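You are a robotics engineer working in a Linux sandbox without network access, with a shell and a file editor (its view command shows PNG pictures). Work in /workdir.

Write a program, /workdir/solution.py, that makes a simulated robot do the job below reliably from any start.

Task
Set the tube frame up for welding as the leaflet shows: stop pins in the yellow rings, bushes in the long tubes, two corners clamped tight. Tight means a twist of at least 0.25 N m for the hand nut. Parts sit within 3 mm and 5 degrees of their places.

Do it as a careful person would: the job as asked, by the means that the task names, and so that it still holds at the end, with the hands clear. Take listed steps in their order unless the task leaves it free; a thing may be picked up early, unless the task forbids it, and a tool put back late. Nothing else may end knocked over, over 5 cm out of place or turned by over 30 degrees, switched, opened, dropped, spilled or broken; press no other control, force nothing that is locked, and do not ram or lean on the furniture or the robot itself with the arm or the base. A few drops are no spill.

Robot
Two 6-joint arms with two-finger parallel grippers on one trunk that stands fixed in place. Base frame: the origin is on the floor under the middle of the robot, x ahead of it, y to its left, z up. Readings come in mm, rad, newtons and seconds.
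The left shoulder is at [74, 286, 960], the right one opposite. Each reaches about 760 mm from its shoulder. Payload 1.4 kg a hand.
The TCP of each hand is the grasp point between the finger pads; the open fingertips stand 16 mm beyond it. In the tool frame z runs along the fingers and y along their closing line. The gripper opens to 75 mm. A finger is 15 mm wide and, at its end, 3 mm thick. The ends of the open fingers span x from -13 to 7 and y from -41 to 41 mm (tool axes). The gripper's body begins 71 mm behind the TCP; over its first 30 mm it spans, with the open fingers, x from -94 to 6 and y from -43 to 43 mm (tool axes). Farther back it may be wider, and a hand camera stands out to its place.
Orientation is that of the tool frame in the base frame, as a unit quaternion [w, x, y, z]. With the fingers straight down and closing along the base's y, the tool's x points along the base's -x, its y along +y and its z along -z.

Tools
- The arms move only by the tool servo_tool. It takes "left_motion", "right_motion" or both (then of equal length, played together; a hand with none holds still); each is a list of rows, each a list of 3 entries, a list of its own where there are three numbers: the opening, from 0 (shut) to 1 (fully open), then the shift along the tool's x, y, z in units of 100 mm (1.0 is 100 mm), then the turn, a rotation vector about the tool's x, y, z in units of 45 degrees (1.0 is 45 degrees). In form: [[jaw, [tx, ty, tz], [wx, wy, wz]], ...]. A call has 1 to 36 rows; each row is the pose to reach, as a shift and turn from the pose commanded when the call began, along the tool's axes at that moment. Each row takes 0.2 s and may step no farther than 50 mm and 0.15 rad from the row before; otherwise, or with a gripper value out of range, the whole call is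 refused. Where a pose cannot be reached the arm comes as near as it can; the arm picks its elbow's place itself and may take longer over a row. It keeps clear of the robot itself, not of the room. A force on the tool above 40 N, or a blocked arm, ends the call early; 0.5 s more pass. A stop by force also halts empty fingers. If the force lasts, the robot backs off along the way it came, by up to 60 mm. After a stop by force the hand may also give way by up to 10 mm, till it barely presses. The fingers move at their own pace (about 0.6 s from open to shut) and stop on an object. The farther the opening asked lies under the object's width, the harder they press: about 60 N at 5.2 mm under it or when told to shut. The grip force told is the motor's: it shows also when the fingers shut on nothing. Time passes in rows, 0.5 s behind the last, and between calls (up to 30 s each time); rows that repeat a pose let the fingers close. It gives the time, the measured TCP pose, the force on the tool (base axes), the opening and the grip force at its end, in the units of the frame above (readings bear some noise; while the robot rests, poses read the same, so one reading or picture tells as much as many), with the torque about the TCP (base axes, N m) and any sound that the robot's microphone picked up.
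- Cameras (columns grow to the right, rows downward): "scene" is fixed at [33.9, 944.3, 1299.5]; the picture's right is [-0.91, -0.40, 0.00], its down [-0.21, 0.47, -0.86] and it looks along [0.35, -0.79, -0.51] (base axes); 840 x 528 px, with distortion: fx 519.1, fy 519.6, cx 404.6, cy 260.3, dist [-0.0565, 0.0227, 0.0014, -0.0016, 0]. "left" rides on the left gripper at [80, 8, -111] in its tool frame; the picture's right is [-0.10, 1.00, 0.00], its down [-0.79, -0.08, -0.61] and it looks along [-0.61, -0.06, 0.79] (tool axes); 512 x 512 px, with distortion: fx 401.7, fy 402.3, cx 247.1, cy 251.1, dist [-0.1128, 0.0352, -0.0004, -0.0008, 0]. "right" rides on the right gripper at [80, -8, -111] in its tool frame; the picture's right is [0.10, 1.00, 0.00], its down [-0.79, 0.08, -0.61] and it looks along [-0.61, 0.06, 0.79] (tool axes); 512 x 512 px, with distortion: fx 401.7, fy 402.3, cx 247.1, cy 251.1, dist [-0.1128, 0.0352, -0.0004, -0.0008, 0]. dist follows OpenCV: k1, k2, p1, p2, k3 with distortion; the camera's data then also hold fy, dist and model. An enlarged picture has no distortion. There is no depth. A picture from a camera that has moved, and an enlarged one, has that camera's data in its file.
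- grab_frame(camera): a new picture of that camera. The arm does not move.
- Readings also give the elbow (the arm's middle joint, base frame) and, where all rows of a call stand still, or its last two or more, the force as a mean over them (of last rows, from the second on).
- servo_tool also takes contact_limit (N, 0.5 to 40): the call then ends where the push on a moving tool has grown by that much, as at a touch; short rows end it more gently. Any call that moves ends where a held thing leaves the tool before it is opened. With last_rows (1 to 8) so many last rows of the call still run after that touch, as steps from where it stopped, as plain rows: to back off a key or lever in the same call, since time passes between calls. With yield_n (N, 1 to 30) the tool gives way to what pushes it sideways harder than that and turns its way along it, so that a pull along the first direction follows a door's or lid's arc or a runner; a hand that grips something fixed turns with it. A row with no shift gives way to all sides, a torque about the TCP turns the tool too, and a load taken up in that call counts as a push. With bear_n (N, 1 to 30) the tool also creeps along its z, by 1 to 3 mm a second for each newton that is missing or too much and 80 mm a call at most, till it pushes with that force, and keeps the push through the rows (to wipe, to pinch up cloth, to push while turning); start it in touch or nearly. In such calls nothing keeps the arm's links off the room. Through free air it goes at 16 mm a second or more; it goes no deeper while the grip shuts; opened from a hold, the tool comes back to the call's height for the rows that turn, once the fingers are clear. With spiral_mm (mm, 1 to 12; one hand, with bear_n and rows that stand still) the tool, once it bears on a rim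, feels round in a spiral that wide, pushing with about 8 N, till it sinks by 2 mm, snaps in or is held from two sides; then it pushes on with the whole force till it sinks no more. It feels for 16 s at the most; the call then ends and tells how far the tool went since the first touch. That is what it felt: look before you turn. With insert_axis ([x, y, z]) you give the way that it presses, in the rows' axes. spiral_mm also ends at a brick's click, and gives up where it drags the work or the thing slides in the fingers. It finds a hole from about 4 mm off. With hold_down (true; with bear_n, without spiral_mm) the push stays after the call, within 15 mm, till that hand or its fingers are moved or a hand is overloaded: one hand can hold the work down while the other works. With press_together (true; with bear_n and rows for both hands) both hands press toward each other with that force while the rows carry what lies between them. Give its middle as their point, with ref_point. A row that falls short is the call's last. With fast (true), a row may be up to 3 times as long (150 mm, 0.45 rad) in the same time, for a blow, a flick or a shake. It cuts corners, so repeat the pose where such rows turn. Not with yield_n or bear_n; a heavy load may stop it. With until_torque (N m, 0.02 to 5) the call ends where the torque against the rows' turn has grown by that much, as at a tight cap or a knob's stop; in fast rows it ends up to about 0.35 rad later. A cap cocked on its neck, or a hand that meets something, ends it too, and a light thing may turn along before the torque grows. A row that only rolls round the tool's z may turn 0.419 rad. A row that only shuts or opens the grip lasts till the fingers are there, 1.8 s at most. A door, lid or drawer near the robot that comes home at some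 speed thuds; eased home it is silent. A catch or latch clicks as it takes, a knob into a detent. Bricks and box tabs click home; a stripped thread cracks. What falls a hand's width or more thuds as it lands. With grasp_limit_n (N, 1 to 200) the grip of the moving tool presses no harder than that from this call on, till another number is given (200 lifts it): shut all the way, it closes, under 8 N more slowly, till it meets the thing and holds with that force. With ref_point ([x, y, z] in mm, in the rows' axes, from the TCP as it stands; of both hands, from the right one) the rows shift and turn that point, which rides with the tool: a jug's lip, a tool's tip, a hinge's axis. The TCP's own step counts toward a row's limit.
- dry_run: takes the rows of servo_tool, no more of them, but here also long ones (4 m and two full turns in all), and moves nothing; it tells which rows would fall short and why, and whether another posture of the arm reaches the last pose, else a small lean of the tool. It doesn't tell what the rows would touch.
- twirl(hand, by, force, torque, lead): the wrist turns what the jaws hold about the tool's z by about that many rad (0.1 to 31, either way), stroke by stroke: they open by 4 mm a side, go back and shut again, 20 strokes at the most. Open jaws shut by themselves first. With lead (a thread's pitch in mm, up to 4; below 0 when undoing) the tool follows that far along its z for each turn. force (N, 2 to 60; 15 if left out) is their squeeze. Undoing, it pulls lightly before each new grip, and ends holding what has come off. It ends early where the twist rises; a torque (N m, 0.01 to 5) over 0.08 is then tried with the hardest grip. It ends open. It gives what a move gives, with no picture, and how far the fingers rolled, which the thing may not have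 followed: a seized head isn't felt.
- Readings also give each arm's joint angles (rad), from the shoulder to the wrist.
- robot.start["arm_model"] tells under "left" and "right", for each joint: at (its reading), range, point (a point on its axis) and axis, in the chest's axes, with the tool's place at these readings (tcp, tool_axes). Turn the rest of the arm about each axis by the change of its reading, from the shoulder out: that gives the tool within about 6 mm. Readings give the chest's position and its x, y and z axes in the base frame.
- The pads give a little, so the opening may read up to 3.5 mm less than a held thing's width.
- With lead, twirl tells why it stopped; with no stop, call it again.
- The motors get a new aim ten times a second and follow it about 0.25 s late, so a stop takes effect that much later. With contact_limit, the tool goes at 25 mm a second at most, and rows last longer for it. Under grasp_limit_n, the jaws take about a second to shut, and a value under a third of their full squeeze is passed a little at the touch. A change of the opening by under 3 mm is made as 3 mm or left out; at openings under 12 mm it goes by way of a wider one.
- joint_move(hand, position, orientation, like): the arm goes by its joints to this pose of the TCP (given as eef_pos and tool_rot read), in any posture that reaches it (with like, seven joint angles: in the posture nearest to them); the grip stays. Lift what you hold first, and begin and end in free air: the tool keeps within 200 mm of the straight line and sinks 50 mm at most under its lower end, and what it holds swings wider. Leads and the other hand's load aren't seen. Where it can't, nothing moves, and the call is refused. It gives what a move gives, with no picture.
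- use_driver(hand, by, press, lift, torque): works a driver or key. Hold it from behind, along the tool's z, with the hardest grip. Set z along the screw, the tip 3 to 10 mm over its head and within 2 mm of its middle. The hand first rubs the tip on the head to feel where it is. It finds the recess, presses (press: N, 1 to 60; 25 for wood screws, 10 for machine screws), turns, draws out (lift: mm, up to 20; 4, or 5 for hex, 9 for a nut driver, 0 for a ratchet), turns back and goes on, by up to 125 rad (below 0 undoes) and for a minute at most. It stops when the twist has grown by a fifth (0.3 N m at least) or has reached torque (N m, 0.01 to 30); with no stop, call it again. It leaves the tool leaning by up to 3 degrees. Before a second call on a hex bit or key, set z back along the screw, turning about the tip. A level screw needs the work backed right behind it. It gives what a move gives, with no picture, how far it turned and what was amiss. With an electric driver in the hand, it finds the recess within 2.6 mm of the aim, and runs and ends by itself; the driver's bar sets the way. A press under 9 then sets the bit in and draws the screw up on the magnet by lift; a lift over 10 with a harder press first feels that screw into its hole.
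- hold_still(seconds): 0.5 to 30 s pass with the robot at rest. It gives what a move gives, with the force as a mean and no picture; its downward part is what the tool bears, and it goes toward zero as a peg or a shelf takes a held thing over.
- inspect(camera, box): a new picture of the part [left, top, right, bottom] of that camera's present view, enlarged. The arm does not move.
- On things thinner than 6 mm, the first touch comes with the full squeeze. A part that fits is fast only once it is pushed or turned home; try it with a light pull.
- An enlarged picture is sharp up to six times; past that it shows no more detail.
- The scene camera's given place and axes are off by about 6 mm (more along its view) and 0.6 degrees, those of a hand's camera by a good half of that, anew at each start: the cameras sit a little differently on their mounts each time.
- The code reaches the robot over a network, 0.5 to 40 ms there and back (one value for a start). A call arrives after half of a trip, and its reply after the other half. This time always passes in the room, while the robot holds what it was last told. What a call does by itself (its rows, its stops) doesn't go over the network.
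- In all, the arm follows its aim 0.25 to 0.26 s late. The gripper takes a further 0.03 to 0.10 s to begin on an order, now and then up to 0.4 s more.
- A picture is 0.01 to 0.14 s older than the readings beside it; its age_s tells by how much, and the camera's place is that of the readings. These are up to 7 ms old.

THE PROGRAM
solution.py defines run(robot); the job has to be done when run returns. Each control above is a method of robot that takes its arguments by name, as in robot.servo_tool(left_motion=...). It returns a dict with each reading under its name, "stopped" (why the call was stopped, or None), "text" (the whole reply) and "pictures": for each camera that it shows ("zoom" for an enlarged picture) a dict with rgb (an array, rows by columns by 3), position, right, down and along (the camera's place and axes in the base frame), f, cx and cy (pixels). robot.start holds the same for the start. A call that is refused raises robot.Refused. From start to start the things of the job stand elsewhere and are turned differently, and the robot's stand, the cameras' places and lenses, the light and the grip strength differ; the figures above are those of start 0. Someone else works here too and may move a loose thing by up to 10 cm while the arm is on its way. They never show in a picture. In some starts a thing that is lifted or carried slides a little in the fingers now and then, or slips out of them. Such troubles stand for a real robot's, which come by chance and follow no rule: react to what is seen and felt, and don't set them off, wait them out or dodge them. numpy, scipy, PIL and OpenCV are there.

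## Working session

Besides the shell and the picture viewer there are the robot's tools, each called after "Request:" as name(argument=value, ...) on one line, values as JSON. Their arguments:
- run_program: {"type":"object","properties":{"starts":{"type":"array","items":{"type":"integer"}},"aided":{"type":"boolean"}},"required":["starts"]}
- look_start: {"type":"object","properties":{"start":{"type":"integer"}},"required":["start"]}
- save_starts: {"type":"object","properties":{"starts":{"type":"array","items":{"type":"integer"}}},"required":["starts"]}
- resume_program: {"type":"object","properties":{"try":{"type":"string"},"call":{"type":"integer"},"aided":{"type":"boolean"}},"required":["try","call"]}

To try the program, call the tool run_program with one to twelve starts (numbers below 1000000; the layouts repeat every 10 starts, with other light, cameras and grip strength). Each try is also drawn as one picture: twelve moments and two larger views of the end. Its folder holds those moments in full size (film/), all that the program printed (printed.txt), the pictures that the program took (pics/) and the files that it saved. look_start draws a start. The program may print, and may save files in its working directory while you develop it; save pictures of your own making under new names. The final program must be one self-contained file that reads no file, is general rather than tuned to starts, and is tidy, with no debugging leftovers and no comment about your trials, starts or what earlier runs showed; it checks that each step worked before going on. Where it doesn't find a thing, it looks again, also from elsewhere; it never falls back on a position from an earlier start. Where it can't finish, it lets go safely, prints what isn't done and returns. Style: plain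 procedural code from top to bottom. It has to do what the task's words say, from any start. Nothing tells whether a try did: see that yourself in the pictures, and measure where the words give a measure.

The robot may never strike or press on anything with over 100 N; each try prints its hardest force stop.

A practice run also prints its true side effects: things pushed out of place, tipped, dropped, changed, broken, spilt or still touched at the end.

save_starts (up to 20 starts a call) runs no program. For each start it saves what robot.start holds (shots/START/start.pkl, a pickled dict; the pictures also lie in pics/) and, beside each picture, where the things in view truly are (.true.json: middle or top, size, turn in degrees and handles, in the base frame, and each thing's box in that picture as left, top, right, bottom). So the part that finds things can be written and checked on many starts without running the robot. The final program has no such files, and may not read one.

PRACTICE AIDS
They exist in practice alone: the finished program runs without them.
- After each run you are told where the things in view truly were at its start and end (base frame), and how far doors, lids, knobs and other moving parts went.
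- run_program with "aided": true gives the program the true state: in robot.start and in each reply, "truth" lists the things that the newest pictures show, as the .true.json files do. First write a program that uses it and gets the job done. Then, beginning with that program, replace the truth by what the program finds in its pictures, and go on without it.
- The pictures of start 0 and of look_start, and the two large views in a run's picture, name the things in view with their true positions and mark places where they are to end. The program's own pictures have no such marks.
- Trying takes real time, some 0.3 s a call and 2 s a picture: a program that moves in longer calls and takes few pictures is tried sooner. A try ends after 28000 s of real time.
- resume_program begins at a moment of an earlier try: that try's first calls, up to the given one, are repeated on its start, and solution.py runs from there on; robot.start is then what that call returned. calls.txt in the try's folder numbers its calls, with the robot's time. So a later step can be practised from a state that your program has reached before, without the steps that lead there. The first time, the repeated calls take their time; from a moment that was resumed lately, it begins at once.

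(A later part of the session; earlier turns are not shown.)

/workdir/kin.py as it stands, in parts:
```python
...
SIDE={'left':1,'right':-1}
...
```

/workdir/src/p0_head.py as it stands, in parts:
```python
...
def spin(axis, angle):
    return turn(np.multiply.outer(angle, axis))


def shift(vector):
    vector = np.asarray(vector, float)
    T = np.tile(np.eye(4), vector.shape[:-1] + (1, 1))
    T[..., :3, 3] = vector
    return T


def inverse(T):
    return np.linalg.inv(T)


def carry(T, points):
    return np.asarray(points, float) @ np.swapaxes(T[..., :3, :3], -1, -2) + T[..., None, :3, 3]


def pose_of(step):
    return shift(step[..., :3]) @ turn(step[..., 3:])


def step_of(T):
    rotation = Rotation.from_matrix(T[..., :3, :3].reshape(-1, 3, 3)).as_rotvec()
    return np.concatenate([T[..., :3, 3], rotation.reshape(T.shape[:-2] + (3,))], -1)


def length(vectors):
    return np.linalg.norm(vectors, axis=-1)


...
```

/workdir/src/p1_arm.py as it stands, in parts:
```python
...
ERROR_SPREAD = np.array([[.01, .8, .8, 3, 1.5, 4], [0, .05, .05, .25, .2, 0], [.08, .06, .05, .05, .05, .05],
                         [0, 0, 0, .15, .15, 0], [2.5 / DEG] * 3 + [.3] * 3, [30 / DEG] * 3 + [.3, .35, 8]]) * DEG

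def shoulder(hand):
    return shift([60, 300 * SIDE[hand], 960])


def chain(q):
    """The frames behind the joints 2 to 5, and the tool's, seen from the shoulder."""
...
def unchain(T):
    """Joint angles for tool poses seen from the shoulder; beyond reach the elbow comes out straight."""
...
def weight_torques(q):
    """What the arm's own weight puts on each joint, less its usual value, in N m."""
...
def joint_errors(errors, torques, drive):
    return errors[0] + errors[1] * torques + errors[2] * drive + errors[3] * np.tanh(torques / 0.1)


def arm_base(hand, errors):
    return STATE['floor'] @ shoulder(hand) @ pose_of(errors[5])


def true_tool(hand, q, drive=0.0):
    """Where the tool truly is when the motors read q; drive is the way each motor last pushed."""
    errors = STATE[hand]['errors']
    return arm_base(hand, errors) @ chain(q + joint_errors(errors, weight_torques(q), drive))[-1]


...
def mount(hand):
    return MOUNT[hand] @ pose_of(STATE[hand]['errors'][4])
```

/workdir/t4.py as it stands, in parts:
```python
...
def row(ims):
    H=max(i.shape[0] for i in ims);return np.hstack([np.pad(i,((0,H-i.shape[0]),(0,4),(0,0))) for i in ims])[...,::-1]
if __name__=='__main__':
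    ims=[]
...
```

View /workdir/pics/m1.png

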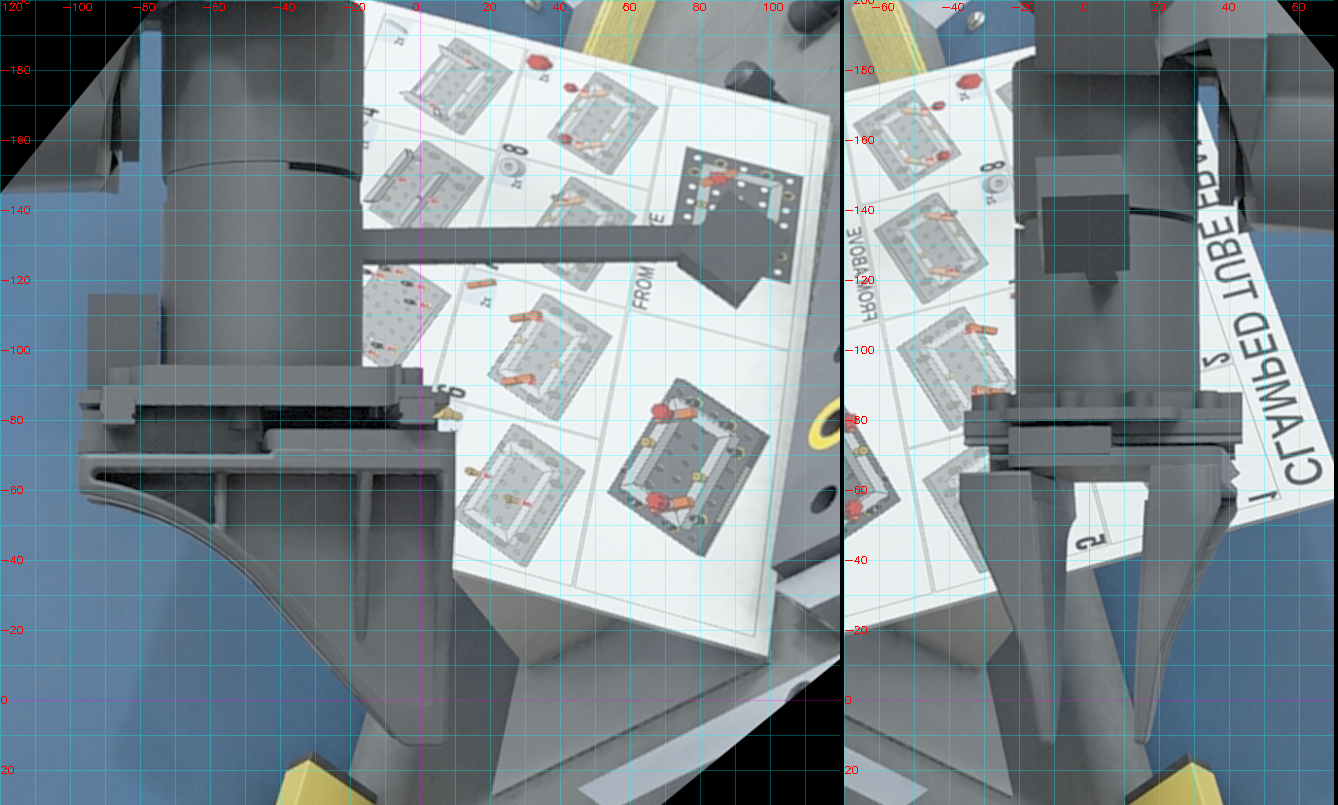

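```bash
cd /workdir; cat > src/p2_shapes.py <<'E'
# ---------------------------------------------------------------- shapes

TABLE = -30.0
GRID = np.array([(x, y, 0) for x in range(-100, 101, 50) for y in range(-150, 151, 50)], float)
RINGED = np.array([(abs(x), abs(y)) in ((50, 150), (100, 100)) for x, y, _ in GRID])
STUDS = np.array([(50, -100, 0), (-50, 100, 0)], float)
STUD_TOP = 60.0
BRIGHT = np.ones(3) / 3


def circle(radius, z, count=32):
    angle = np.arange(count) * 2 * np.pi / count
    return np.stack([radius * np.cos(angle), radius * np.sin(angle), np.full(count, float(z))], 1)


def lathe(*profile):
    return np.vstack([circle(radius, z) for radius, z in profile])


def box(xs, ys, zs):
    return np.array(list(itertools.product(xs, ys, zs)), float)


def tube_shape(half, holed):
    """A mitred square tube along x, its long side towards +y. Faces run anticlockwise seen from outside."""
    top = np.array([(half, 12.5, 12.5), (-half, 12.5, 12.5), (25 - half, -12.5, 12.5), (half - 25, -12.5, 12.5)])
    bottom = top * [1, 1, -1]
    faces = [(top, Z), (bottom[::-1], -Z), (np.array([top[1], top[0], bottom[0], bottom[1]]), Y),
             (np.array([top[3], top[2], bottom[2], bottom[3]]), -Y)]
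    if holed:
        faces += [(circle(7.5, 12.5)[::-1], Z), (circle(7.5, -12.5), -Z)]
    return dict(solids=[np.vstack([top, bottom])], faces=faces, tint=None, rests=[(0, 12.5), (90, 12.5), (-90, 12.5)])


def nut_solids():
    lobe = lathe((5.5, 1), (5.5, 12), (4, 13.5)) + [15.5, 0, 0]
    return [lathe((11, -15), (11, 1)), lathe((17.5, 1), (17.5, 12), (12, 15))] + list(
        carry(spin(Z, np.arange(7) * 2 * np.pi / 7), lobe))


# Each part has its origin in its middle. solids are convex; tint weighs the colours so that the part stands out;
# faces are brighter than what borders them when they look up; rests are (roll in degrees, height of the middle).
SHAPES = {
    'pin': dict(solids=[lathe((6.3, -20.5), (7.8, -18.5), (7.8, -2.5)), lathe((12, -2.5), (12, 16.5), (9.5, 20.5))],
                faces=[], tint=-BRIGHT, rests=[(0, 20.5), (90, 12), (180, 20.5)]),
    'bush': dict(solids=[lathe((6, -19), (7, -17.5), (7, 3)), lathe((12, 3), (12, 18), (11, 19))],
                 faces=[(circle(4, 19)[::-1], Z)], tint=np.array([.5, .5, -1]), rests=[(0, 19), (79, 11), (180, 19)]),
    'washer': dict(solids=[lathe((13, -4.5), (13, 4.5))], tint=None, rests=[(0, 4.5), (90, 13)],
                   faces=[(circle(12.7, 4.5), Z), (circle(5.3, 4.5)[::-1], Z),
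                          (circle(12.7, -4.5)[::-1], -Z), (circle(5.3, -4.5), -Z)]),
    'bar': dict(solids=[box((-50, 50), (-11, 11), (-7, 7))], tint=np.array([1., -1, 0]), rests=[(0, 7), (90, 11)],
                faces=[(circle(5.5, 7)[::-1], Z), (circle(5.5, -7), -Z)]),
    'nut': dict(solids=nut_solids(), faces=[], tint=np.array([1., -1, 0]), rests=[(0, 15), (180, 15), (63, 17)]),
    'long tube': tube_shape(137, True),
    'short tube': tube_shape(87, False),
    'rack': dict(solids=[box((-110, 110), (-45, 45), (-14.5, 14.5))], faces=[], tint=np.array([-1., 0, 1]),
                 rests=[(0, 14.5)]),
}

# A finger's cross-sections from its tip: tool z, its back edge's x, its thickness. Its front edge lies at x = 7.
FINGER = np.array([(16, -5, 3), (9, -13, 3.5), (1, -20, 5), (-12, -30, 6.5), (-31, -45, 13), (-43, -58, 19),
                   (-52, -75, 23), (-56, -95, 24), (-70, -95, 26)], float)


def finger_solids(width):
    slices = [box((back, 7), (width / 2, width / 2 + thick), (z,)) for z, back, thick in FINGER]
    return [np.vstack(pair) * [1, side, 1] for side in (1, -1) for pair in zip(slices, slices[1:])]


E
cat > src/p3_see.py <<'E'
# ---------------------------------------------------------------- pictures

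def make_view(hand, picture, q, drive, width):
    """A picture without distortion, with the camera's pose and the mask of what the hand itself hides."""
    rgb = picture['rgb'].astype(np.float32)
    K = np.array([[picture['f'], 0, picture['cx']], [0, picture.get('fy', picture['f']), picture['cy']], [0, 0, 1]])
    free = np.ones(rgb.shape[:2], np.uint8)
    if 'dist' in picture:
        wider = K + [[0, 0, 24], [0, 0, 24], [0, 0, 0]]
        maps = cv2.initUndistortRectifyMap(K, np.array(picture['dist']), None, wider, (560, 560), cv2.CV_32FC1)
        rgb = cv2.remap(rgb, *maps, cv2.INTER_CUBIC, borderMode=cv2.BORDER_REPLICATE)
        free, K = cv2.remap(free, *maps, cv2.INTER_NEAREST), wider
    view = dict(hand=hand, rgb=cv2.GaussianBlur(rgb, (0, 0), 0.7), K=K, q=q, drive=drive, width=width, frame=free)
    place_view(view)
    return view


def place_view(view):
    hand = view['hand']
    view['camera'] = true_tool(hand, view['q'], view['drive']) @ mount(hand)
    hidden = 1 - view['frame']
    for solid in finger_solids(view['width']) + [box((-95, 8), (-65, 65), (-80, -68))]:
        corners = pixels(view, solid, mount(hand))
        cv2.fillConvexPoly(hidden, cv2.convexHull(np.round(corners).astype(np.int32)), 1)
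    grow = 2 * round(view['K'][0, 0] / 130) + 1
    view['free'] = 1 - cv2.dilate(hidden, np.ones((grow, grow), np.uint8), borderValue=1)


def pixels(view, points, camera=None):
    camera = view['camera'] if camera is None else camera
    seen = (points - camera[:3, 3]) @ camera[:3, :3] @ view['K'].T
    return seen[..., :2] / np.maximum(seen[..., 2:], 5)


def on_plane(view, uv, z, camera=None):
    camera = view['camera'] if camera is None else camera
    rays = np.c_[uv, np.ones(len(uv))] @ inverse(view['K']).T @ camera[:3, :3].T
    return camera[:3, 3] + rays * (z - camera[2, 3]) / np.minimum(rays[:, 2:], -1e-3)


def sample(image, uv, mode=cv2.INTER_LINEAR):
    flat = np.clip(uv, -9, 9999).astype(np.float32).reshape(-1, uv.shape[-2], 2)
    return cv2.remap(image, flat, None, mode).reshape(uv.shape[:-1] + image.shape[2:])


def visible(view, uv):
    return sample(view['free'], uv, cv2.INTER_NEAREST) > 0


def steepest(profiles, offsets, liking=1.0):
    """Where each profile falls most steeply, between its samples, and how steeply."""
    fall = -np.gradient(profiles, offsets, axis=-1)
    best = (fall * liking)[..., 1:-1].argmax(-1)[..., None] + 1
    before, peak, after = (np.take_along_axis(fall, best + k, -1)[..., 0] for k in (-1, 0, 1))
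    between = np.clip(0.5 * (after - before) / np.maximum(2 * peak - before - after, 1e-6), -0.5, 0.5)
    return offsets[best[..., 0]] + between * (offsets[1] - offsets[0]), peak


# ---------------------------------------------------------------- the plate, and the arms' errors from it

def dark_spots(view):
    """Middles of round dark spots, and whether yellow surrounds each."""
    rgb = view['rgb']
    grey = rgb @ BRIGHT
    ground = cv2.morphologyEx(grey, cv2.MORPH_CLOSE, np.ones((51, 51), np.uint8))
    yellow = rgb[..., :2].min(2) - rgb[..., 2] > 0.35 * rgb.max(2) + 10
    spots = []
    for border in cv2.findContours(((grey < 0.6 * ground) & ~yellow).astype(np.uint8), cv2.RETR_LIST,
                                   cv2.CHAIN_APPROX_NONE)[0]:
        area = cv2.contourArea(border)
        if not 50 < area < 4000 or not view['free'][border[:, 0, 1], border[:, 0, 0]].all():
            continue
        (u, v), (wide, high), angle = cv2.fitEllipse(border)
        if abs(area / (np.pi * wide * high / 4) - 1) < 0.08 and min(wide, high) > 0.25 * max(wide, high):
            around = cv2.ellipse2Poly((int(u), int(v)), (int(wide * .7), int(high * .7)), int(angle), 0, 360, 20)
            around = around.clip(0, len(grey) - 1)
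            if not yellow[int(v), int(u)]:
                spots.append((u, v, yellow[around[:, 1], around[:, 0]].mean() > 0.5))
    spots = np.array(spots).reshape(-1, 3)
    return spots[:, :2], spots[:, 2] > 0


def camera_from(view, uv, points, camera, spread):
    """The camera pose that shows the points at uv, and the weight of that finding, about the tool's point."""
    tool = camera @ inverse(mount(view['hand']))
    scale = spread * np.array([1, 1, 1, 0.004, 0.004, 0.004])

    def moved(step):
        return tool @ pose_of(step * scale) @ mount(view['hand'])

    found = least_squares(lambda step: np.r_[(pixels(view, points, moved(step)) - uv).ravel() / 0.25, step],
                          np.zeros(6), loss='soft_l1', f_scale=2)
    return moved(found.x), inverse(found.jac.T @ found.jac) * np.outer(scale, scale)


def match_holes(view):
    """The camera's pose from the plate's holes and rings when the arm's errors are still unknown."""
    uv, ringed = dark_spots(view)
    if ringed.sum() < 2 or len(uv) < 10:
        return None
    spots = on_plane(view, uv, 0)
    steps = (spots[:, None] - spots).reshape(-1, 3)
    steps = steps[abs(length(steps) - 50) < 9]
    if len(steps) < 10:
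        return None
    yaw = np.angle(np.exp(4j * np.arctan2(steps[:, 1], steps[:, 0])).sum()) / 4
    camera = spin(Z, -yaw) @ view['camera']
    camera[2, 3] *= 50 / np.median(length(steps))

    def misses(spots):
        return length(spots[..., None, :] - GRID) + 50 * (ringed[:, None] != RINGED)

    spots = on_plane(view, uv, 0, camera)
    slides = (GRID[RINGED] - spots[ringed, None]).reshape(-1, 3)
    scores = np.maximum(0, 1 - (misses(spots + slides[:, None]).min(2) / 15) ** 2) @ (1 + 2 * ringed)
    camera = shift(slides[np.argmax(scores - length(slides) / 30)]) @ camera
    for tolerance in (14, 8, 4, 2):
        miss = misses(on_plane(view, uv, 0, camera))
        good = miss.min(1) < tolerance
        if good.sum() < 9:
            return None
        camera = camera_from(view, uv[good], GRID[miss.argmin(1)[good]], camera, 30)[0]
    return camera if (good & ringed).sum() >= 2 else None


def measure_holes(view, camera, reach):
    """The exact middles in the picture of the holes and rings that show whole, and which they are."""
    offsets = np.arange(-reach, reach + 0.01, 0.2)
    rim = circle(1, 0)
    radii = np.where(RINGED, 15.5, 8.0)[:, None, None, None] + offsets[:, None]
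    uv = pixels(view, GRID[:, None, None] + rim[:, None] * radii, camera)
    colours = sample(view['rgb'], uv, cv2.INTER_CUBIC)
    found, slope = steepest(np.where(RINGED[:, None, None], colours @ [.5, .5, -1], -colours @ BRIGHT), offsets)
    usable = visible(view, uv).all(2) & (slope > 3)
    basis = np.c_[rim[:, :2], np.ones(len(rim))]
    holes, middles = [], []
    for hole in np.flatnonzero(usable.mean(1) > 0.75):
        weight = usable[hole] * 1.0
        for _ in range(6):
            fit = np.linalg.lstsq(basis * weight[:, None], found[hole] * weight, rcond=None)[0]
            miss = found[hole] - basis @ fit
            weight = usable[hole] / np.sqrt(1 + (miss / 0.2) ** 2)
        if (usable[hole] & (abs(miss) < 0.4)).mean() > 0.75 and abs(fit[2]) < 0.5:
            holes.append(hole)
            middles.append(GRID[hole] + [fit[0], fit[1], 0])
    return pixels(view, np.reshape(middles, (-1, 3)), camera), GRID[holes]


def sight_plate(view, camera):
    """Set the view's camera by the plate's holes and keep that as evidence on the arm's errors."""
    for reach in (3.5, 1.6):
        uv, holes = measure_holes(view, camera, reach)
        if len(holes) < 4:
            return False
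        camera, doubt = camera_from(view, uv, holes, camera, 3)
    if np.median(length(pixels(view, holes, camera) - uv)) > 0.6:
        return False
    doubt = doubt + np.diag([0.3, 0.3, 0.2, 0.0012, 0.0012, 0.0012]) ** 2
    STATE[view['hand']]['sightings'].append((view['q'], view['drive'], camera, inverse(np.linalg.cholesky(doubt))))
    view['camera'] = camera
    return True


def calibrate(hand):
    arm = STATE[hand]
    q, drive, cameras, weights = (np.array(column) for column in zip(*arm['sightings']))
    torques = weight_torques(q)

    def misses(scaled):
        errors = ERROR_MEAN + scaled.reshape(6, 6) * ERROR_SPREAD
        tools = arm_base(hand, errors) @ chain(q + joint_errors(errors, torques, drive))[-1]
        steps = step_of(inverse(tools) @ cameras @ inverse(MOUNT[hand] @ pose_of(errors[4])))
        return np.r_[(weights @ steps[..., None]).ravel(), scaled]

    start = (arm['errors'] - ERROR_MEAN) / np.maximum(ERROR_SPREAD, 1e-9)
    found = least_squares(misses, start.ravel(), loss='soft_l1', f_scale=2.5, ftol=1e-4)
    arm['errors'] = ERROR_MEAN + found.x.reshape(6, 6) * ERROR_SPREAD
    return np.median(abs(found.fun[:-36]))


def rough_plate(views):
    """The plate's middle from the yellow rings in the views, good to a few centimetres."""
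    rings = [on_plane(view, uv[ringed], 0) for view in views for uv, ringed in [dark_spots(view)]]
    rings = np.vstack(rings)
    if len(rings) < 4:
        return None
    middles = (rings[:, None] - GRID[RINGED]).reshape(-1, 3)
    miss = length(rings[:, None] - GRID[RINGED] - middles[:, None, None]).min(2)
    return middles[np.maximum(0, 1 - (miss / 40) ** 2).sum(1).argmax()]


def learn_errors(hand, views):
    for view in sorted(views, key=lambda view: -dark_spots(view)[1].sum()):
        place_view(view)
        camera = match_holes(view)
        if sight_plate(view, view['camera'] if camera is None else camera):
            calibrate(hand)
    for view in views:
        place_view(view)
    return len(STATE[hand]['sightings']) >= 5 and calibrate(hand) < 1.5


E
cat > lib.py <<'E'
import pickle,json,glob,time,sys,os
for _f in sorted(glob.glob('/workdir/src/p*.py')): exec(compile(open(_f).read(),_f,'exec'))
np.set_printoptions(precision=2,suppress=True,linewidth=220)
def tcp(r,h):
    w,x,y,z=r[h+'_tool_rot'];T=shift(r[h+'_eef_pos']);T[:3,:3]=Rotation.from_quat([x,y,z,w]).as_matrix();return T
def mk(p,R):
    T=shift(p);T[:3,:3]=R;return T
def load(f):
    p=json.load(open(f+'.json'));p['rgb']=cv2.imread(f+'.png')[...,::-1].copy();return p
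def readcam(p):
    R=np.stack([p['right'],p['down'],p['along']],1);u,_,v=np.linalg.svd(R);return mk(p['position'],u@v)
def truth(s):
    T={}
    for c in('scene','left','right'):
        for t in json.load(open(f'/workdir/shots/{s}/pics/000_{c}.true.json'))['things']: T[(t['name'],tuple(t['centre']))]=t
    return list(T.values())
def kind_of(n): return n if 'tube' in n else n.split()[-1]
def tile(ims,nc,sc=1):
    ims=[cv2.resize(np.clip(i,0,255).astype(np.uint8),None,fx=sc,fy=sc,interpolation=cv2.INTER_AREA if sc<1 else cv2.INTER_CUBIC) for i in ims]
    H=max(i.shape[0] for i in ims);W=max(i.shape[1] for i in ims);o=np.zeros((H*((len(ims)+nc-1)//nc),W*nc,3),np.uint8)
    for k,i in enumerate(ims):o[k//nc*H:k//nc*H+i.shape[0],k%nc*W:k%nc*W+i.shape[1]]=i if i.ndim==3 else i[...,None]
    return o[...,::-1]
E
cat > t5.py <<'E'
from lib import *
for s in range(10):
    t0=time.time();C,D=pickle.load(open(f'runs/006_start{s}/data.pkl','rb'));STATE.clear();STATE['floor']=shift([0,0,-770])
    for h in SIDE: STATE[h]=dict(errors=ERROR_MEAN.copy(),sightings=[])
    V=[]
    for d in D:
        if d['tag'][:3]=='rep':continue
        h=d['h'];d['pic']['rgb']=cv2.imdecode(d['pic']['rgb'],1);q=unchain(inverse(shoulder(h))@tcp(d['r'],h));qc=unchain(inverse(shoulder(h))@mk(*d['cmd']))
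        V.append(make_view(h,d['pic'],q,np.tanh((qc-q)/.003),d['r'][h+'_width']));V[-1]['tag']=d['tag']
    m=rough_plate([v for v in V if v['tag']=='survey']);STATE['floor']=shift(-m)@STATE['floor']
    for h in SIDE:
        ok=learn_errors(h,[v for v in V if v['hand']==h]);e=STATE[h]['errors']
        print(s,h,ok,len(STATE[h]['sightings']),'%.2f'%calibrate(h),m[:2],(shoulder(h)@inverse(arm_base(h,e)))[:3,3],e[5,3:]/DEG,e[0]/DEG,e[4,:3])
    for v in V: v['rgb']=v['rgb'].astype(np.float16)
    pickle.dump((STATE,V),open(f'/tmp/v{s}.pkl','wb'));print(time.time()-t0)
E
python t5.py
```

```text
0 left True 16 0.48 [461.85  93.63] [475.08 103.05 768.98] [ 0.09 -1.07 -0.31] [-0.    0.63  0.19  0.43 -1.36 -2.18] [ 0.7  -1.99  0.24]
0 right True 14 0.46 [461.85  93.63] [492.37 101.74 764.11] [ 0.01 -1.1  -0.09] [ 0.    1.45 -0.4  -3.5   0.66  3.74] [ 0.39  1.13 -0.71]
8.201242685317993
1 left True 13 0.35 [ 378.94 -205.42] [ 371.28 -196.06  771.92] [-0.16 -0.84 -0.47] [ 0.    0.51  0.26  2.32 -0.41  4.01] [ 0.18  0.51 -0.62]
1 right True 14 0.59 [ 378.94 -205.42] [ 376.88 -197.59  768.91] [-0.01 -1.03 -0.54] [-0.    0.66  0.58 -0.82 -1.41 -1.82] [ 1.47 -0.46 -2.39]
7.13118314743042
2 left True 16 0.47 [537.17  41.39] [517.49  54.43 766.05] [-0.32 -0.83 -0.42] [ 0.    0.92  0.4   2.41 -1.3  -0.35] [-1.54 -1.59  0.45]
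2 right True 15 0.59 [537.17  41.39] [515.42  50.74 772.11] [ 0.11 -0.83 -0.02] [-0.    0.91 -0.63  3.48  0.24  1.38] [-2.32 -0.74  1.67]
7.821029901504517
3 left True 16 0.52 [488.23 115.85] [475.06 100.39 769.48] [ 0.09 -0.87  0.33] [ 0.    0.77 -0.15  0.58  0.91  5.92] [-1.96 -2.39 -1.46]
3 right True 12 0.51 [488.23 115.85] [465.1  101.13 768.57] [ 0.   -1.09  0.06] [-0.    1.45 -0.81  3.85 -0.01 -2.05] [-0.85 -3.95 -6.61]
7.546142339706421
4 left True 14 0.47 [532.86  52.96] [515.75  44.21 764.78] [ 0.11 -1.41  0.14] [-0.    1.1   0.47  1.9   0.86 -3.76] [ 0.56 -2.97 -1.55]
4 right True 14 0.42 [532.86  52.96] [518.11  53.93 770.55] [-0.09 -0.79 -0.17] [ 0.    0.59  0.05  2.03 -0.68  2.49] [ 0.7   0.32 -1.16]
7.329514741897583
5 left True 14 0.42 [412.17  93.1 ] [438.92  88.55 768.5 ] [ 0.21 -0.96  1.03] [-0.    0.82 -0.36 -3.41  2.7  -4.72] [-2.79  0.22  0.5 ]
5 right True 13 0.39 [412.17  93.1 ] [436.49  98.44 766.66] [ 0.14 -0.68  0.18] [-0.    0.76 -0.05 -1.71  0.16 -1.68] [-2.58 -0.24 -5.56]
7.597592830657959
6 left True 16 0.40 [477.11  83.96] [468.81  97.37 768.5 ] [ 0.09 -0.93 -0.09] [-0.    0.85  0.24  1.79  0.18 -3.15] [ 0.7  -2.91  1.37]
6 right True 14 0.55 [477.11  83.96] [481.92 106.24 768.09] [-0.13 -0.84 -0.54] [ 0.    0.66  0.15 -2.07 -2.21 -2.11] [-1.82 -4.77  3.57]
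7.265780448913574
7 left True 13 0.45 [ 386.44 -208.14] [ 375.13 -202.45  771.04] [-0.   -1.1  -0.05] [-0.    0.29  0.86 -0.38  0.14 -3.68] [-0.44 -0.43  0.21]
7 right True 15 0.47 [ 386.44 -208.14] [ 356.72 -198.92  774.14] [ 0.2  -0.85 -0.35] [-0.    0.51  0.22  4.59 -1.55 -3.91] [ 1.65 -2.27 -1.85]
7.10652756690979
8 left True 16 0.40 [495.34  98.84] [459.65  94.38 773.15] [ 0.11 -0.77  0.8 ] [ 0.    0.78 -0.09  3.87  1.31 -1.1 ] [-5.3   1.68  6.89]
8 right True 15 0.63 [495.34  98.84] [461.04 103.92 768.58] [-0.15 -1.45 -0.24] [ 0.    1.77 -0.8   3.82 -1.18 -1.65] [-0.71 -0.98 -2.04]
7.488104581832886
9 left True 14 0.56 [545.72  32.73] [512.37  44.33 768.61] [ 0.14 -0.93  0.47] [-0.    0.94  0.06  3.2   1.01 -2.58] [ 0.89 -3.83  4.45]
9 right True 14 0.61 [545.72  32.73] [510.22  55.42 768.45] [ 0.11 -1.21 -0.42] [-0.    0.72  0.15  3.22 -1.25 -0.34] [-1.21 -0.91  3.52]
7.347879409790039
```

```bash
cd /workdir; sed -i 's/\[2.5 \/ DEG\] \* 3 + \[.3\] \* 3/[2.2 \/ DEG, 2.2 \/ DEG, 4.5 \/ DEG, .3, .3, .3]/' src/p1_arm.py; cat >> lib.py <<'E'
def loadv(s):
    S,V=pickle.load(open(f'/tmp/v{s}.pkl','rb'));STATE.clear();STATE.update(S)
    for v in V:v['rgb']=v['rgb'].astype(np.float32)
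    return V
def mosaic(V,z,x0=-420,x1=420,y0=-760,y1=760,cell=1.5,best=True):
    xs=np.arange(x1,x0,-cell);ys=np.arange(y1,y0,-cell);P=np.stack(np.broadcast_arrays(xs[:,None],ys[None],z+0.),-1);acc=0;W=0
    for v in V:
        uv=pixels(v,P);d=P-v['camera'][:3,3];w=visible(v,uv)*(-d[...,2]/length(d))**(12 if best else 1)*(d@v['camera'][:3,2]>0)
        acc=acc+w[...,None]*sample(v['rgb'],uv);W=W+w
    return acc/np.maximum(W,1e-12)[...,None]
E
cat > t6.py <<'E'
from lib import *
ims=[]
for s in (0,1,2,5):
    V=[v for v in loadv(s) if v['tag']=='survey'];ims.append(mosaic(V,-5,cell=1.6,best=False))
cv2.imwrite('pics/m1.png',tile(ims,2))
E
python t6.py
```

```text
(no output)
```

View /workdir/pics/m1.png

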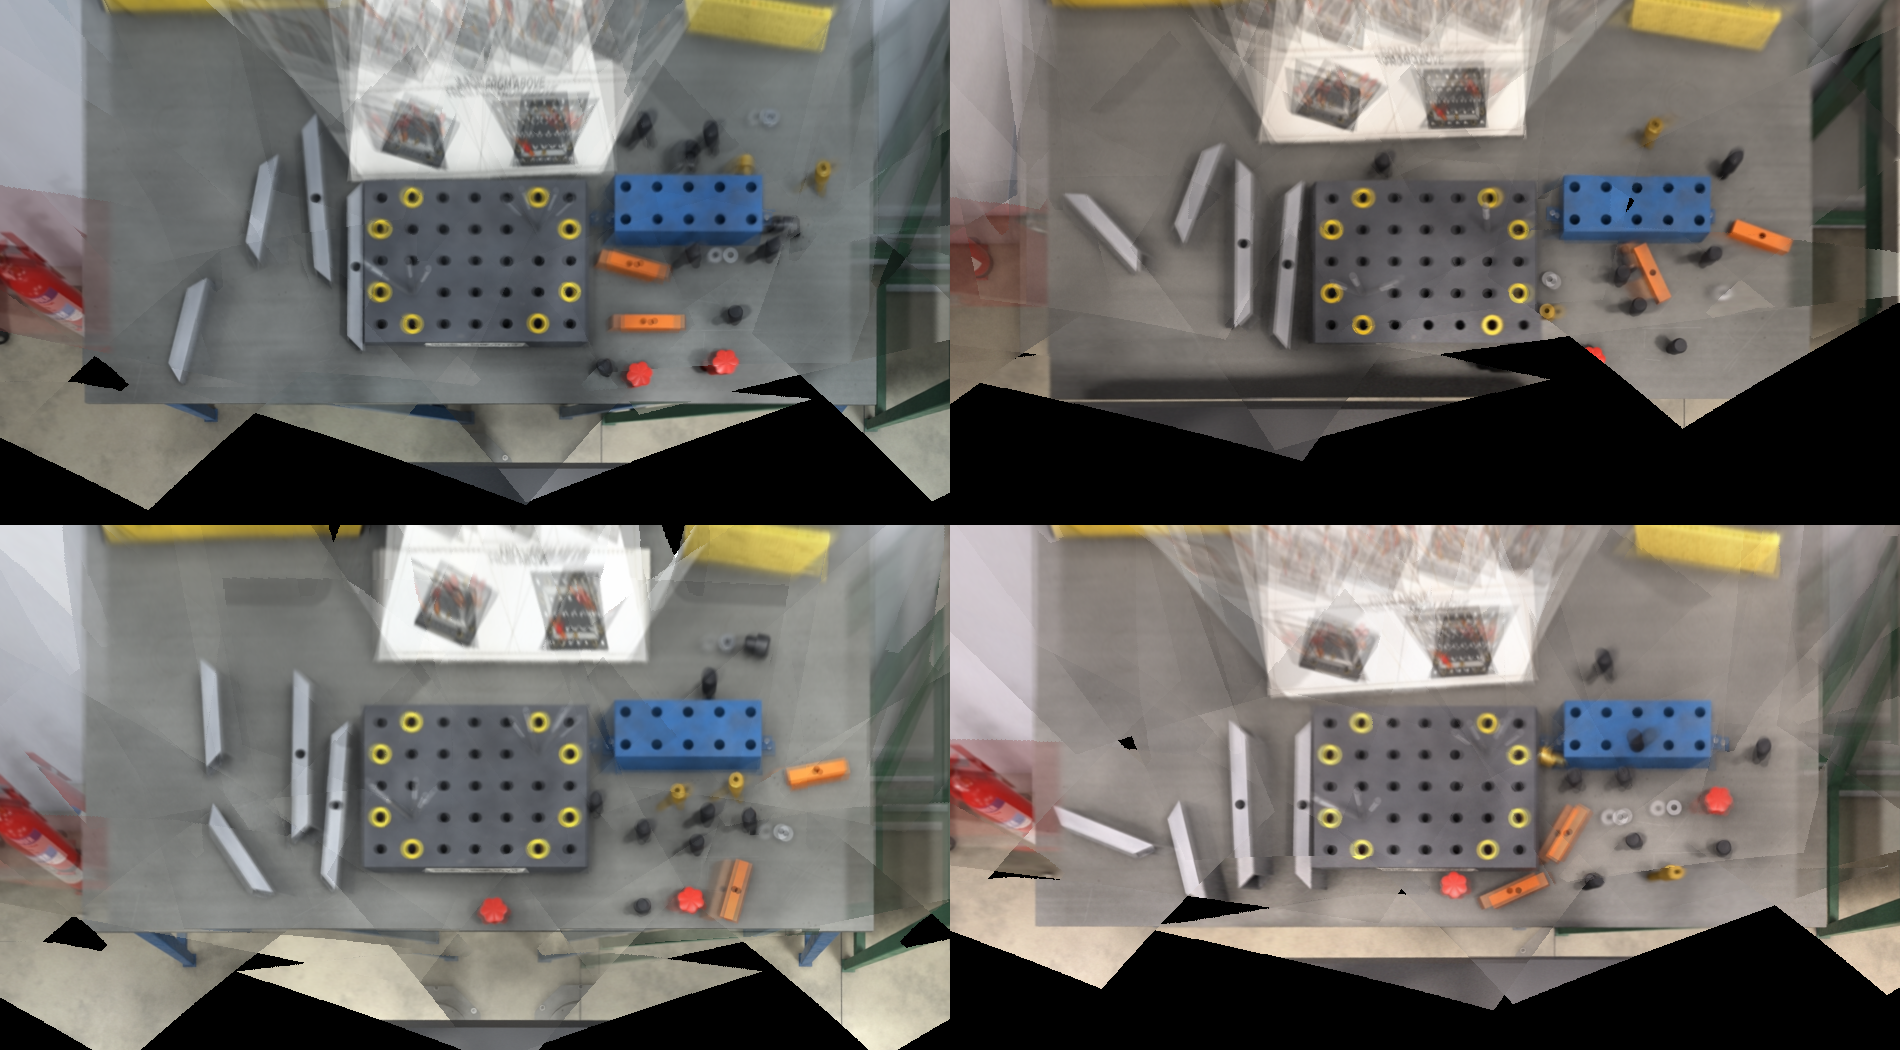

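```bash
cd /workdir; cat > t7.py <<'E'
from lib import *
from t4 import row
def grid(im,x1,y1,cell,step=20):
    im=np.clip(255*(np.maximum(im,0)/255)**.7,0,255).astype(np.uint8);o=im.copy()
    for v in range(int(x1//step*step),int(x1-im.shape[0]*cell),-step):
        r=int(round((x1-v)/cell));cv2.line(o,(0,r),(9999,r),(0,255,255));cv2.putText(im,str(v),(0,r),0,.4,(255,0,0))
    for v in range(int(y1//step*step),int(y1-im.shape[1]*cell),-step):
        r=int(round((y1-v)/cell));cv2.line(o,(r,0),(r,9999),(0,255,255));cv2.putText(im,str(v),(r-12,12),0,.4,(255,0,0))
    return cv2.addWeighted(im,.75,o,.25,0)
if __name__=='__main__':
    ims=[]
    for s in(0,5):
        V=loadv(s);ims.append(grid(mosaic([v for v in V if v['hand']=='left'],0,-170,170,130,240,.5),170,240,.5))
    V=loadv(2);ims.append(grid(mosaic([v for v in V if v['hand']=='right'],0,-170,170,-510,-130,.5),170,-130,.5))
    cv2.imwrite('pics/m1.png',row(ims))
E
python t7.py
```

```text
(no output)
```

View /workdir/pics/m1.png

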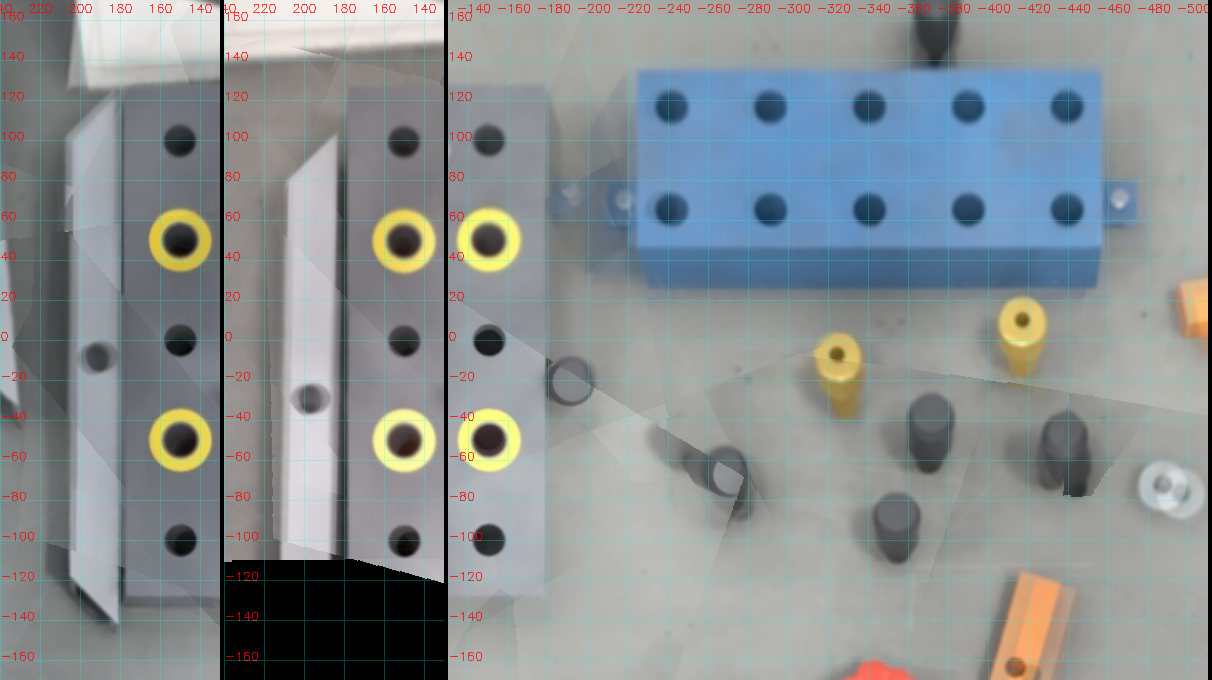

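```bash
cd /workdir; cat > src/p4_fit.py <<'E'
# ---------------------------------------------------------------- heights of the scene

CORNER, CELLS = np.array([-450.0, -800.0]), (1600, 950)


def part(kind, T, **more):
    return dict(kind=kind, T=T, placed=False, **more)


def solids_of(thing):
    return [carry(thing['T'], solid) for solid in SHAPES[thing['kind']]['solids']]


def raise_to(heights, solid):
    corners = np.round((solid[:, :2] - CORNER) * 16).astype(np.int32)
    cv2.fillConvexPoly(heights, cv2.convexHull(corners), float(solid[:, 2].max()), shift=4)


def height_map(things, without=()):
    """The height of whatever stands at each square millimetre."""
    solids = [box((-127.5, 127.5), (-177.5, 177.5), (0,))] + [circle(5, STUD_TOP) + stud for stud in STUDS]
    solids.append(carry(STATE['floor'], box((-200, 135), (-400, 400), (868,))))
    for thing in things:
        if not any(thing is other for other in without):
            solids += solids_of(thing) + [carry(thing['T'], extra) for extra in SHAPES[thing['kind']].get('extras', [])]
    heights = np.full(CELLS, TABLE, np.float32)
    for solid in sorted(solids, key=lambda solid: solid[:, 2].max()):
        raise_to(heights, solid)
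    return heights


def height_at(heights, points):
    cells = (points[..., :2] - CORNER + 0.5).astype(int)
    return heights[cells[..., 1].clip(0, CELLS[0] - 1), cells[..., 0].clip(0, CELLS[1] - 1)]


# ---------------------------------------------------------------- finding parts by their outlines

def spread_along(view, loop, spacing):
    """Points at even steps in the picture round a closed loop, and the way the loop runs at each."""
    loop = np.vstack([loop, loop[:1]])
    runs = np.diff(pixels(view, loop), axis=0)
    ends = np.r_[0, np.cumsum(length(runs) + 1e-6)]
    at = np.linspace(0, ends[-1], int(np.clip(ends[-1] / spacing, 10, 160)), endpoint=False) + 0.01
    points = np.stack([np.interp(at, ends, column) for column in loop.T], 1)
    runs = runs[np.searchsorted(ends, at).clip(1, len(runs)) - 1]
    return points, np.stack([runs[:, 1], -runs[:, 0]], 1) / (length(runs)[:, None] + 1e-9)


def outline(view, kind, T, heights=None):
    """Points on the part's edges as the view shows them, their outward normals and the tint that falls there."""
    shape = SHAPES[kind]
    spacing = max(2.5, view['K'][0, 0] * 2.0 / length(T[:3, 3] - view['camera'][:3, 3]))
    found = []
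    if shape['tint'] is not None:
        solids = [carry(T, solid) for solid in shape.get('seen', shape['solids'])]
        flats = [pixels(view, solid).astype(np.float32) for solid in solids]
        orders = [cv2.convexHull(flat, returnPoints=False)[:, 0] for flat in flats]
        for index, (solid, order) in enumerate(zip(solids, orders)):
            points, normals = spread_along(view, solid[order], spacing)
            beside, keep = pixels(view, points) + normals, np.ones(len(points), bool)
            for other in range(len(solids)):
                if other != index:
                    corners = flats[other][orders[other]]
                    runs, to = np.roll(corners, -1, 0) - corners, beside[:, None] - corners
                    keep &= (runs[:, 0] * to[..., 1] - runs[:, 1] * to[..., 0] < 0).any(1)
            found.append((points[keep], normals[keep], np.tile(shape['tint'], (keep.sum(), 1))))
    for loop, normal in shape['faces']:
        if T[2, :3] @ normal > 0.6 and (view['camera'][:3, 3] - T[:3, 3]) @ T[:3, :3] @ normal > 0:
            points, normals = spread_along(view, carry(T, loop), spacing)
            found.append((points, -normals, np.tile(BRIGHT, (len(points), 1))))
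    if not found:
        return np.zeros((0, 3)), np.zeros((0, 2)), np.zeros((0, 3)), 0.0
    points, normals, tints = (np.vstack(column) for column in zip(*found))
    keep = visible(view, pixels(view, points)) & ((points - view['camera'][:3, 3]) @ view['camera'][:3, 2] > 30)
    if heights is not None:
        towards = view['camera'][:3, 3] - points
        sight = points[:, None] + (towards / length(towards)[:, None])[:, None] * np.arange(2, 80, 3)[:, None]
        keep &= (sight[..., 2] > height_at(heights, sight) - 0.5).all(1)
    return points[keep], normals[keep], tints[keep], keep.mean()


def contrast(view, uv, normals, tints, gap):
    """How well the tint drops across the edge at each point: 1 for a clear drop."""
    inner, outer = sample(view['rgb'], uv - gap * normals), sample(view['rgb'], uv + gap * normals)
    return np.clip(((inner - outer) * tints).sum(-1) / (0.13 * (inner + outer) @ BRIGHT + 3), -0.5, 1)


def match(view, kind, T, heights=None):
    """The share of the outline that lies on sharp edges in the view, and the share of it that the view can show."""
    points, normals, tints, shown = outline(view, kind, T, heights)
    if len(points) < 8:
        return 0.0, 0.0
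    uv, gap = pixels(view, points), 1.3 * (view['K'][0, 0] / 400) ** 0.5
    return float(np.mean(contrast(view, uv, normals, tints, gap))), shown


def refine(view, kind, T, frame, spread, heights=None, reaches=(5, 3, 2, 2)):
    """Fit the outline to the edges. spread gives the doubt of T along and about the axes of frame."""
    spread, step, zoom = np.array(spread, float), np.zeros(6), (view['K'][0, 0] / 400) ** 0.7
    start = inverse(frame) @ T
    for reach in reaches:
        points, normals, tints, _ = outline(view, kind, T, heights)
        if len(points) < 8:
            break
        uv, offsets = pixels(view, points), np.linspace(-reach, reach, 21) * zoom
        colours = sample(view['rgb'], uv[:, None] + normals[:, None] * offsets[:, None], cv2.INTER_CUBIC)
        miss, slope = steepest((colours * tints[:, None]).sum(-1), offsets, 1 - 0.5 * (offsets / offsets[-1]) ** 2)
        trust = np.clip(slope * zoom / (0.05 * colours.mean((1, 2)) + 1), 0, 1) ** 2 * min(1, 30 / len(points)) / 0.1
        nudged = carry(frame @ pose_of((step + 0.01 * np.eye(6)) * spread) @ start @ inverse(T), points)
        slopes = ((pixels(view, nudged) - uv) * normals).sum(-1).T / 0.01
        change = np.zeros(6)
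        for scale in np.array([1, 0.5, 0.3, 0.2, 0.2]) * reach * zoom:
            weight = trust / (1 + ((miss - slopes @ change) / scale) ** 2) ** 2
            change = np.linalg.solve((slopes.T * weight) @ slopes + np.eye(6), slopes.T @ (weight * miss) - step)
        step = step + change
        T = frame @ pose_of(step * spread) @ start
    return T


E
python - <<'E'
s=open('/workdir/src/p2_shapes.py').read()
s=s.replace("""dict(solids=[box((-110, 110), (-45, 45), (-14.5, 14.5))], faces=[], tint=np.array([-1., 0, 1]),
                 rests=[(0, 14.5)]),""","""dict(solids=[box((-116, 116), (-44, 44), (-15, 15))], extras=[box((-135, 135), (-13, 13), (-5,))],
                 faces=[], tint=np.array([-1., 0, 1]), rests=[(0, 15)]),""")
open('/workdir/src/p2_shapes.py','w').write(s)
E
cat >> lib.py <<'E'
PLATE={0:(483,102),1:(375,-197),2:(517,52),3:(473,100),4:(517,50),5:(437,93),6:(476,102),7:(370,-201),8:(460,98),9:(511,49)}
def draw(v,kind,T,heights=None,im=None,sc=1,col=(0,255,0)):
    p,n,t,_=outline(v,kind,T,heights)
    for a in pixels(v,p): cv2.circle(im,tuple(np.round(((a+.5)*sc-.5)*16).astype(int)),12,col,-1,cv2.LINE_AA,4)
def crop(v,kind,T,heights=None,size=150,mm=None):
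    c=pixels(v,T[None,:3,3])[0];r=v['K'][0,0]*(mm or np.abs(np.vstack(SHAPES[kind]['solids'])).max()*1.3+8)/length(T[:3,3]-v['camera'][:3,3]);s=size/2/r
    M=np.array([[s,0,size/2-s*c[0]],[0,s,size/2-s*c[1]]]);im=np.clip(255*(np.maximum(cv2.warpAffine(v['rgb'],M,(size,size),flags=cv2.INTER_CUBIC),0)/255)**.7,0,255).astype(np.uint8)
    p,n,t,_=outline(v,kind,T,heights)
    for a in pixels(v,p): cv2.circle(im,tuple(np.round((M@[*a,1])*16).astype(int).tolist()),10,(0,255,0),-1,cv2.LINE_AA,4)
    return im
E
cat > t8.py <<'E'
from lib import *
ims=[];E=[]
for s in range(10):
    V=loadv(s);H=height_map([])
    for t in truth(s):
        k=kind_of(t['name'])
        if t['tilt']>5 or t['foot_top_z'][0]>745:continue
        T0=shift(np.array(t['centre'])-[*PLATE[s],770])@spin(Z,t['yaw']*DEG);T0[2,3]=TABLE+SHAPES[k]['rests'][0][1]
        for v in V:
            if outline(v,k,T0,H)[3]<.7 or length(T0[:3,3]-v['camera'][:3,3])>520:continue
            p,n,ti,_=outline(v,k,T0,H);d=np.stack(np.meshgrid(np.arange(-16,17,2.),np.arange(-16,17,2.),[0]),-1).reshape(-1,3)
            sc=contrast(v,pixels(v,p+d[:,None]),n,ti,2.).mean(1);T=shift(d[sc.argmax()])@T0
            T=refine(v,k,T,shift(T[:3,3]),[5,5,.01,1e-4,1e-4,.1],H);m=match(v,k,T,H)
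            E.append((s,k,v['hand'],v['tag'],T0[:3,3],T[:3,3]-T0[:3,3],m[0],v['camera'][:3,3]))
            if s in(0,3) and v['tag']=='survey':
                im=crop(v,k,T,H,130);cv2.putText(im,'%.2f'%m[0],(2,12),0,.4,(255,0,255));ims.append(im)
pickle.dump(E,open('/tmp/E.pkl','wb'))
cv2.imwrite('pics/m1.png',tile(ims[:84],14))
for k in SHAPES:
    m=[e[6] for e in E if e[1]==k]
    if m:print(k,len(m),np.percentile(m,[5,25,50,75]))
for s in range(10):
    for h in SIDE:
        for nm,f in(('near',lambda e:abs(e[4][1])<330),('far',lambda e:abs(e[4][1])>=330)):
            d=np.array([e[5] for e in E if e[0]==s and e[2]==h and e[6]>.5 and f(e) and (e[4][1]*SIDE[h]>0)])
            if len(d):print(s,h[0],nm,len(d),np.median(d,0)[:2],d.std(0)[:2],end=' | ')
    print()
E
python t8.py
```

```text
pin 226 [0.36 0.74 0.95 1.  ]
bush 35 [0.36 0.95 0.98 1.  ]
washer 22 [0.17 0.86 1.   1.  ]
bar 33 [0.73 0.98 0.99 1.  ]
long tube 83 [0.73 0.81 0.84 0.91]
short tube 29 [0.07 0.69 0.7  0.76]
0 l near 2 [0.32 1.09] [0.14 0.38] | 0 l far 2 [2.44 0.52] [12.07  3.04] | 0 r near 7 [0.2  3.71] [0.98 1.79] | 0 r far 4 [0.46 1.43] [1.24 0.31] | 
1 l near 6 [-8.32  3.85] [0.89 2.9 ] | 1 l far 2 [0.29 3.67] [1.96 4.  ] | 1 r near 2 [-6.77  4.54] [0.52 0.53] | 1 r far 5 [-7.12  7.09] [2.58 1.16] | 
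2 l near 6 [-16.55   0.01] [1.41 2.82] | 2 l far 2 [-2.15 10.79] [1.54 2.59] | 2 r near 13 [-14.87   1.51] [1.19 2.16] | 2 r far 11 [-16.13   2.3 ] [0.91 2.25] | 
3 l near 5 [-9.97 -1.09] [0.4  2.62] | 3 l far 4 [-6.84 -1.29] [6.92 3.05] | 3 r near 8 [-10.7   -0.28] [0.9  1.59] | 3 r far 3 [-10.39   0.85] [1.1  3.01] | 
4 l near 4 [-16.11  -2.39] [1.22 2.57] | 4 l far 2 [-7.85 -8.65] [7.57 7.1 ] | 4 r near 15 [-13.53   0.54] [1.82 1.87] | 4 r far 8 [-15.51   0.55] [1.33 1.78] | 
5 l near 2 [ 4.94 -7.42] [0.02 0.42] | 5 l far 2 [ 5.19 -1.96] [7.51 8.81] | 5 r near 10 [ 4.89 -6.84] [1.02 1.5 ] | 5 r far 5 [ 4.64 -5.96] [1.23 2.1 ] | 
6 l near 3 [-6.92  1.13] [1.89 0.97] | 6 l far 4 [-4.12  3.77] [6.47 7.77] | 6 r near 19 [-6.14  1.15] [2.71 2.08] | 6 r far 7 [-7.44  2.38] [1.22 1.01] | 
7 l near 3 [-13.28  -2.76] [0.5  2.13] | 7 l far 4 [-9.27  0.2 ] [6.57 0.98] | 7 r near 14 [-12.11  -0.24] [1.86 2.24] | 7 r far 9 [-10.42   0.43] [1.04 1.19] | 
8 l near 4 [-20.99  -2.66] [6.83 2.21] | 8 l far 4 [-10.04  -8.52] [6.08 5.41] | 8 r near 5 [-21.08  -3.82] [1.17 3.93] | 8 r far 3 [-22.34  -3.03] [0.5  0.56] | 
9 l near 6 [-21.09  -3.81] [4.25 2.2 ] | 9 r near 12 [-21.26  -1.21] [2.77 1.05] | 9 r far 9 [-20.89  -1.21] [0.77 0.97] | 
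```

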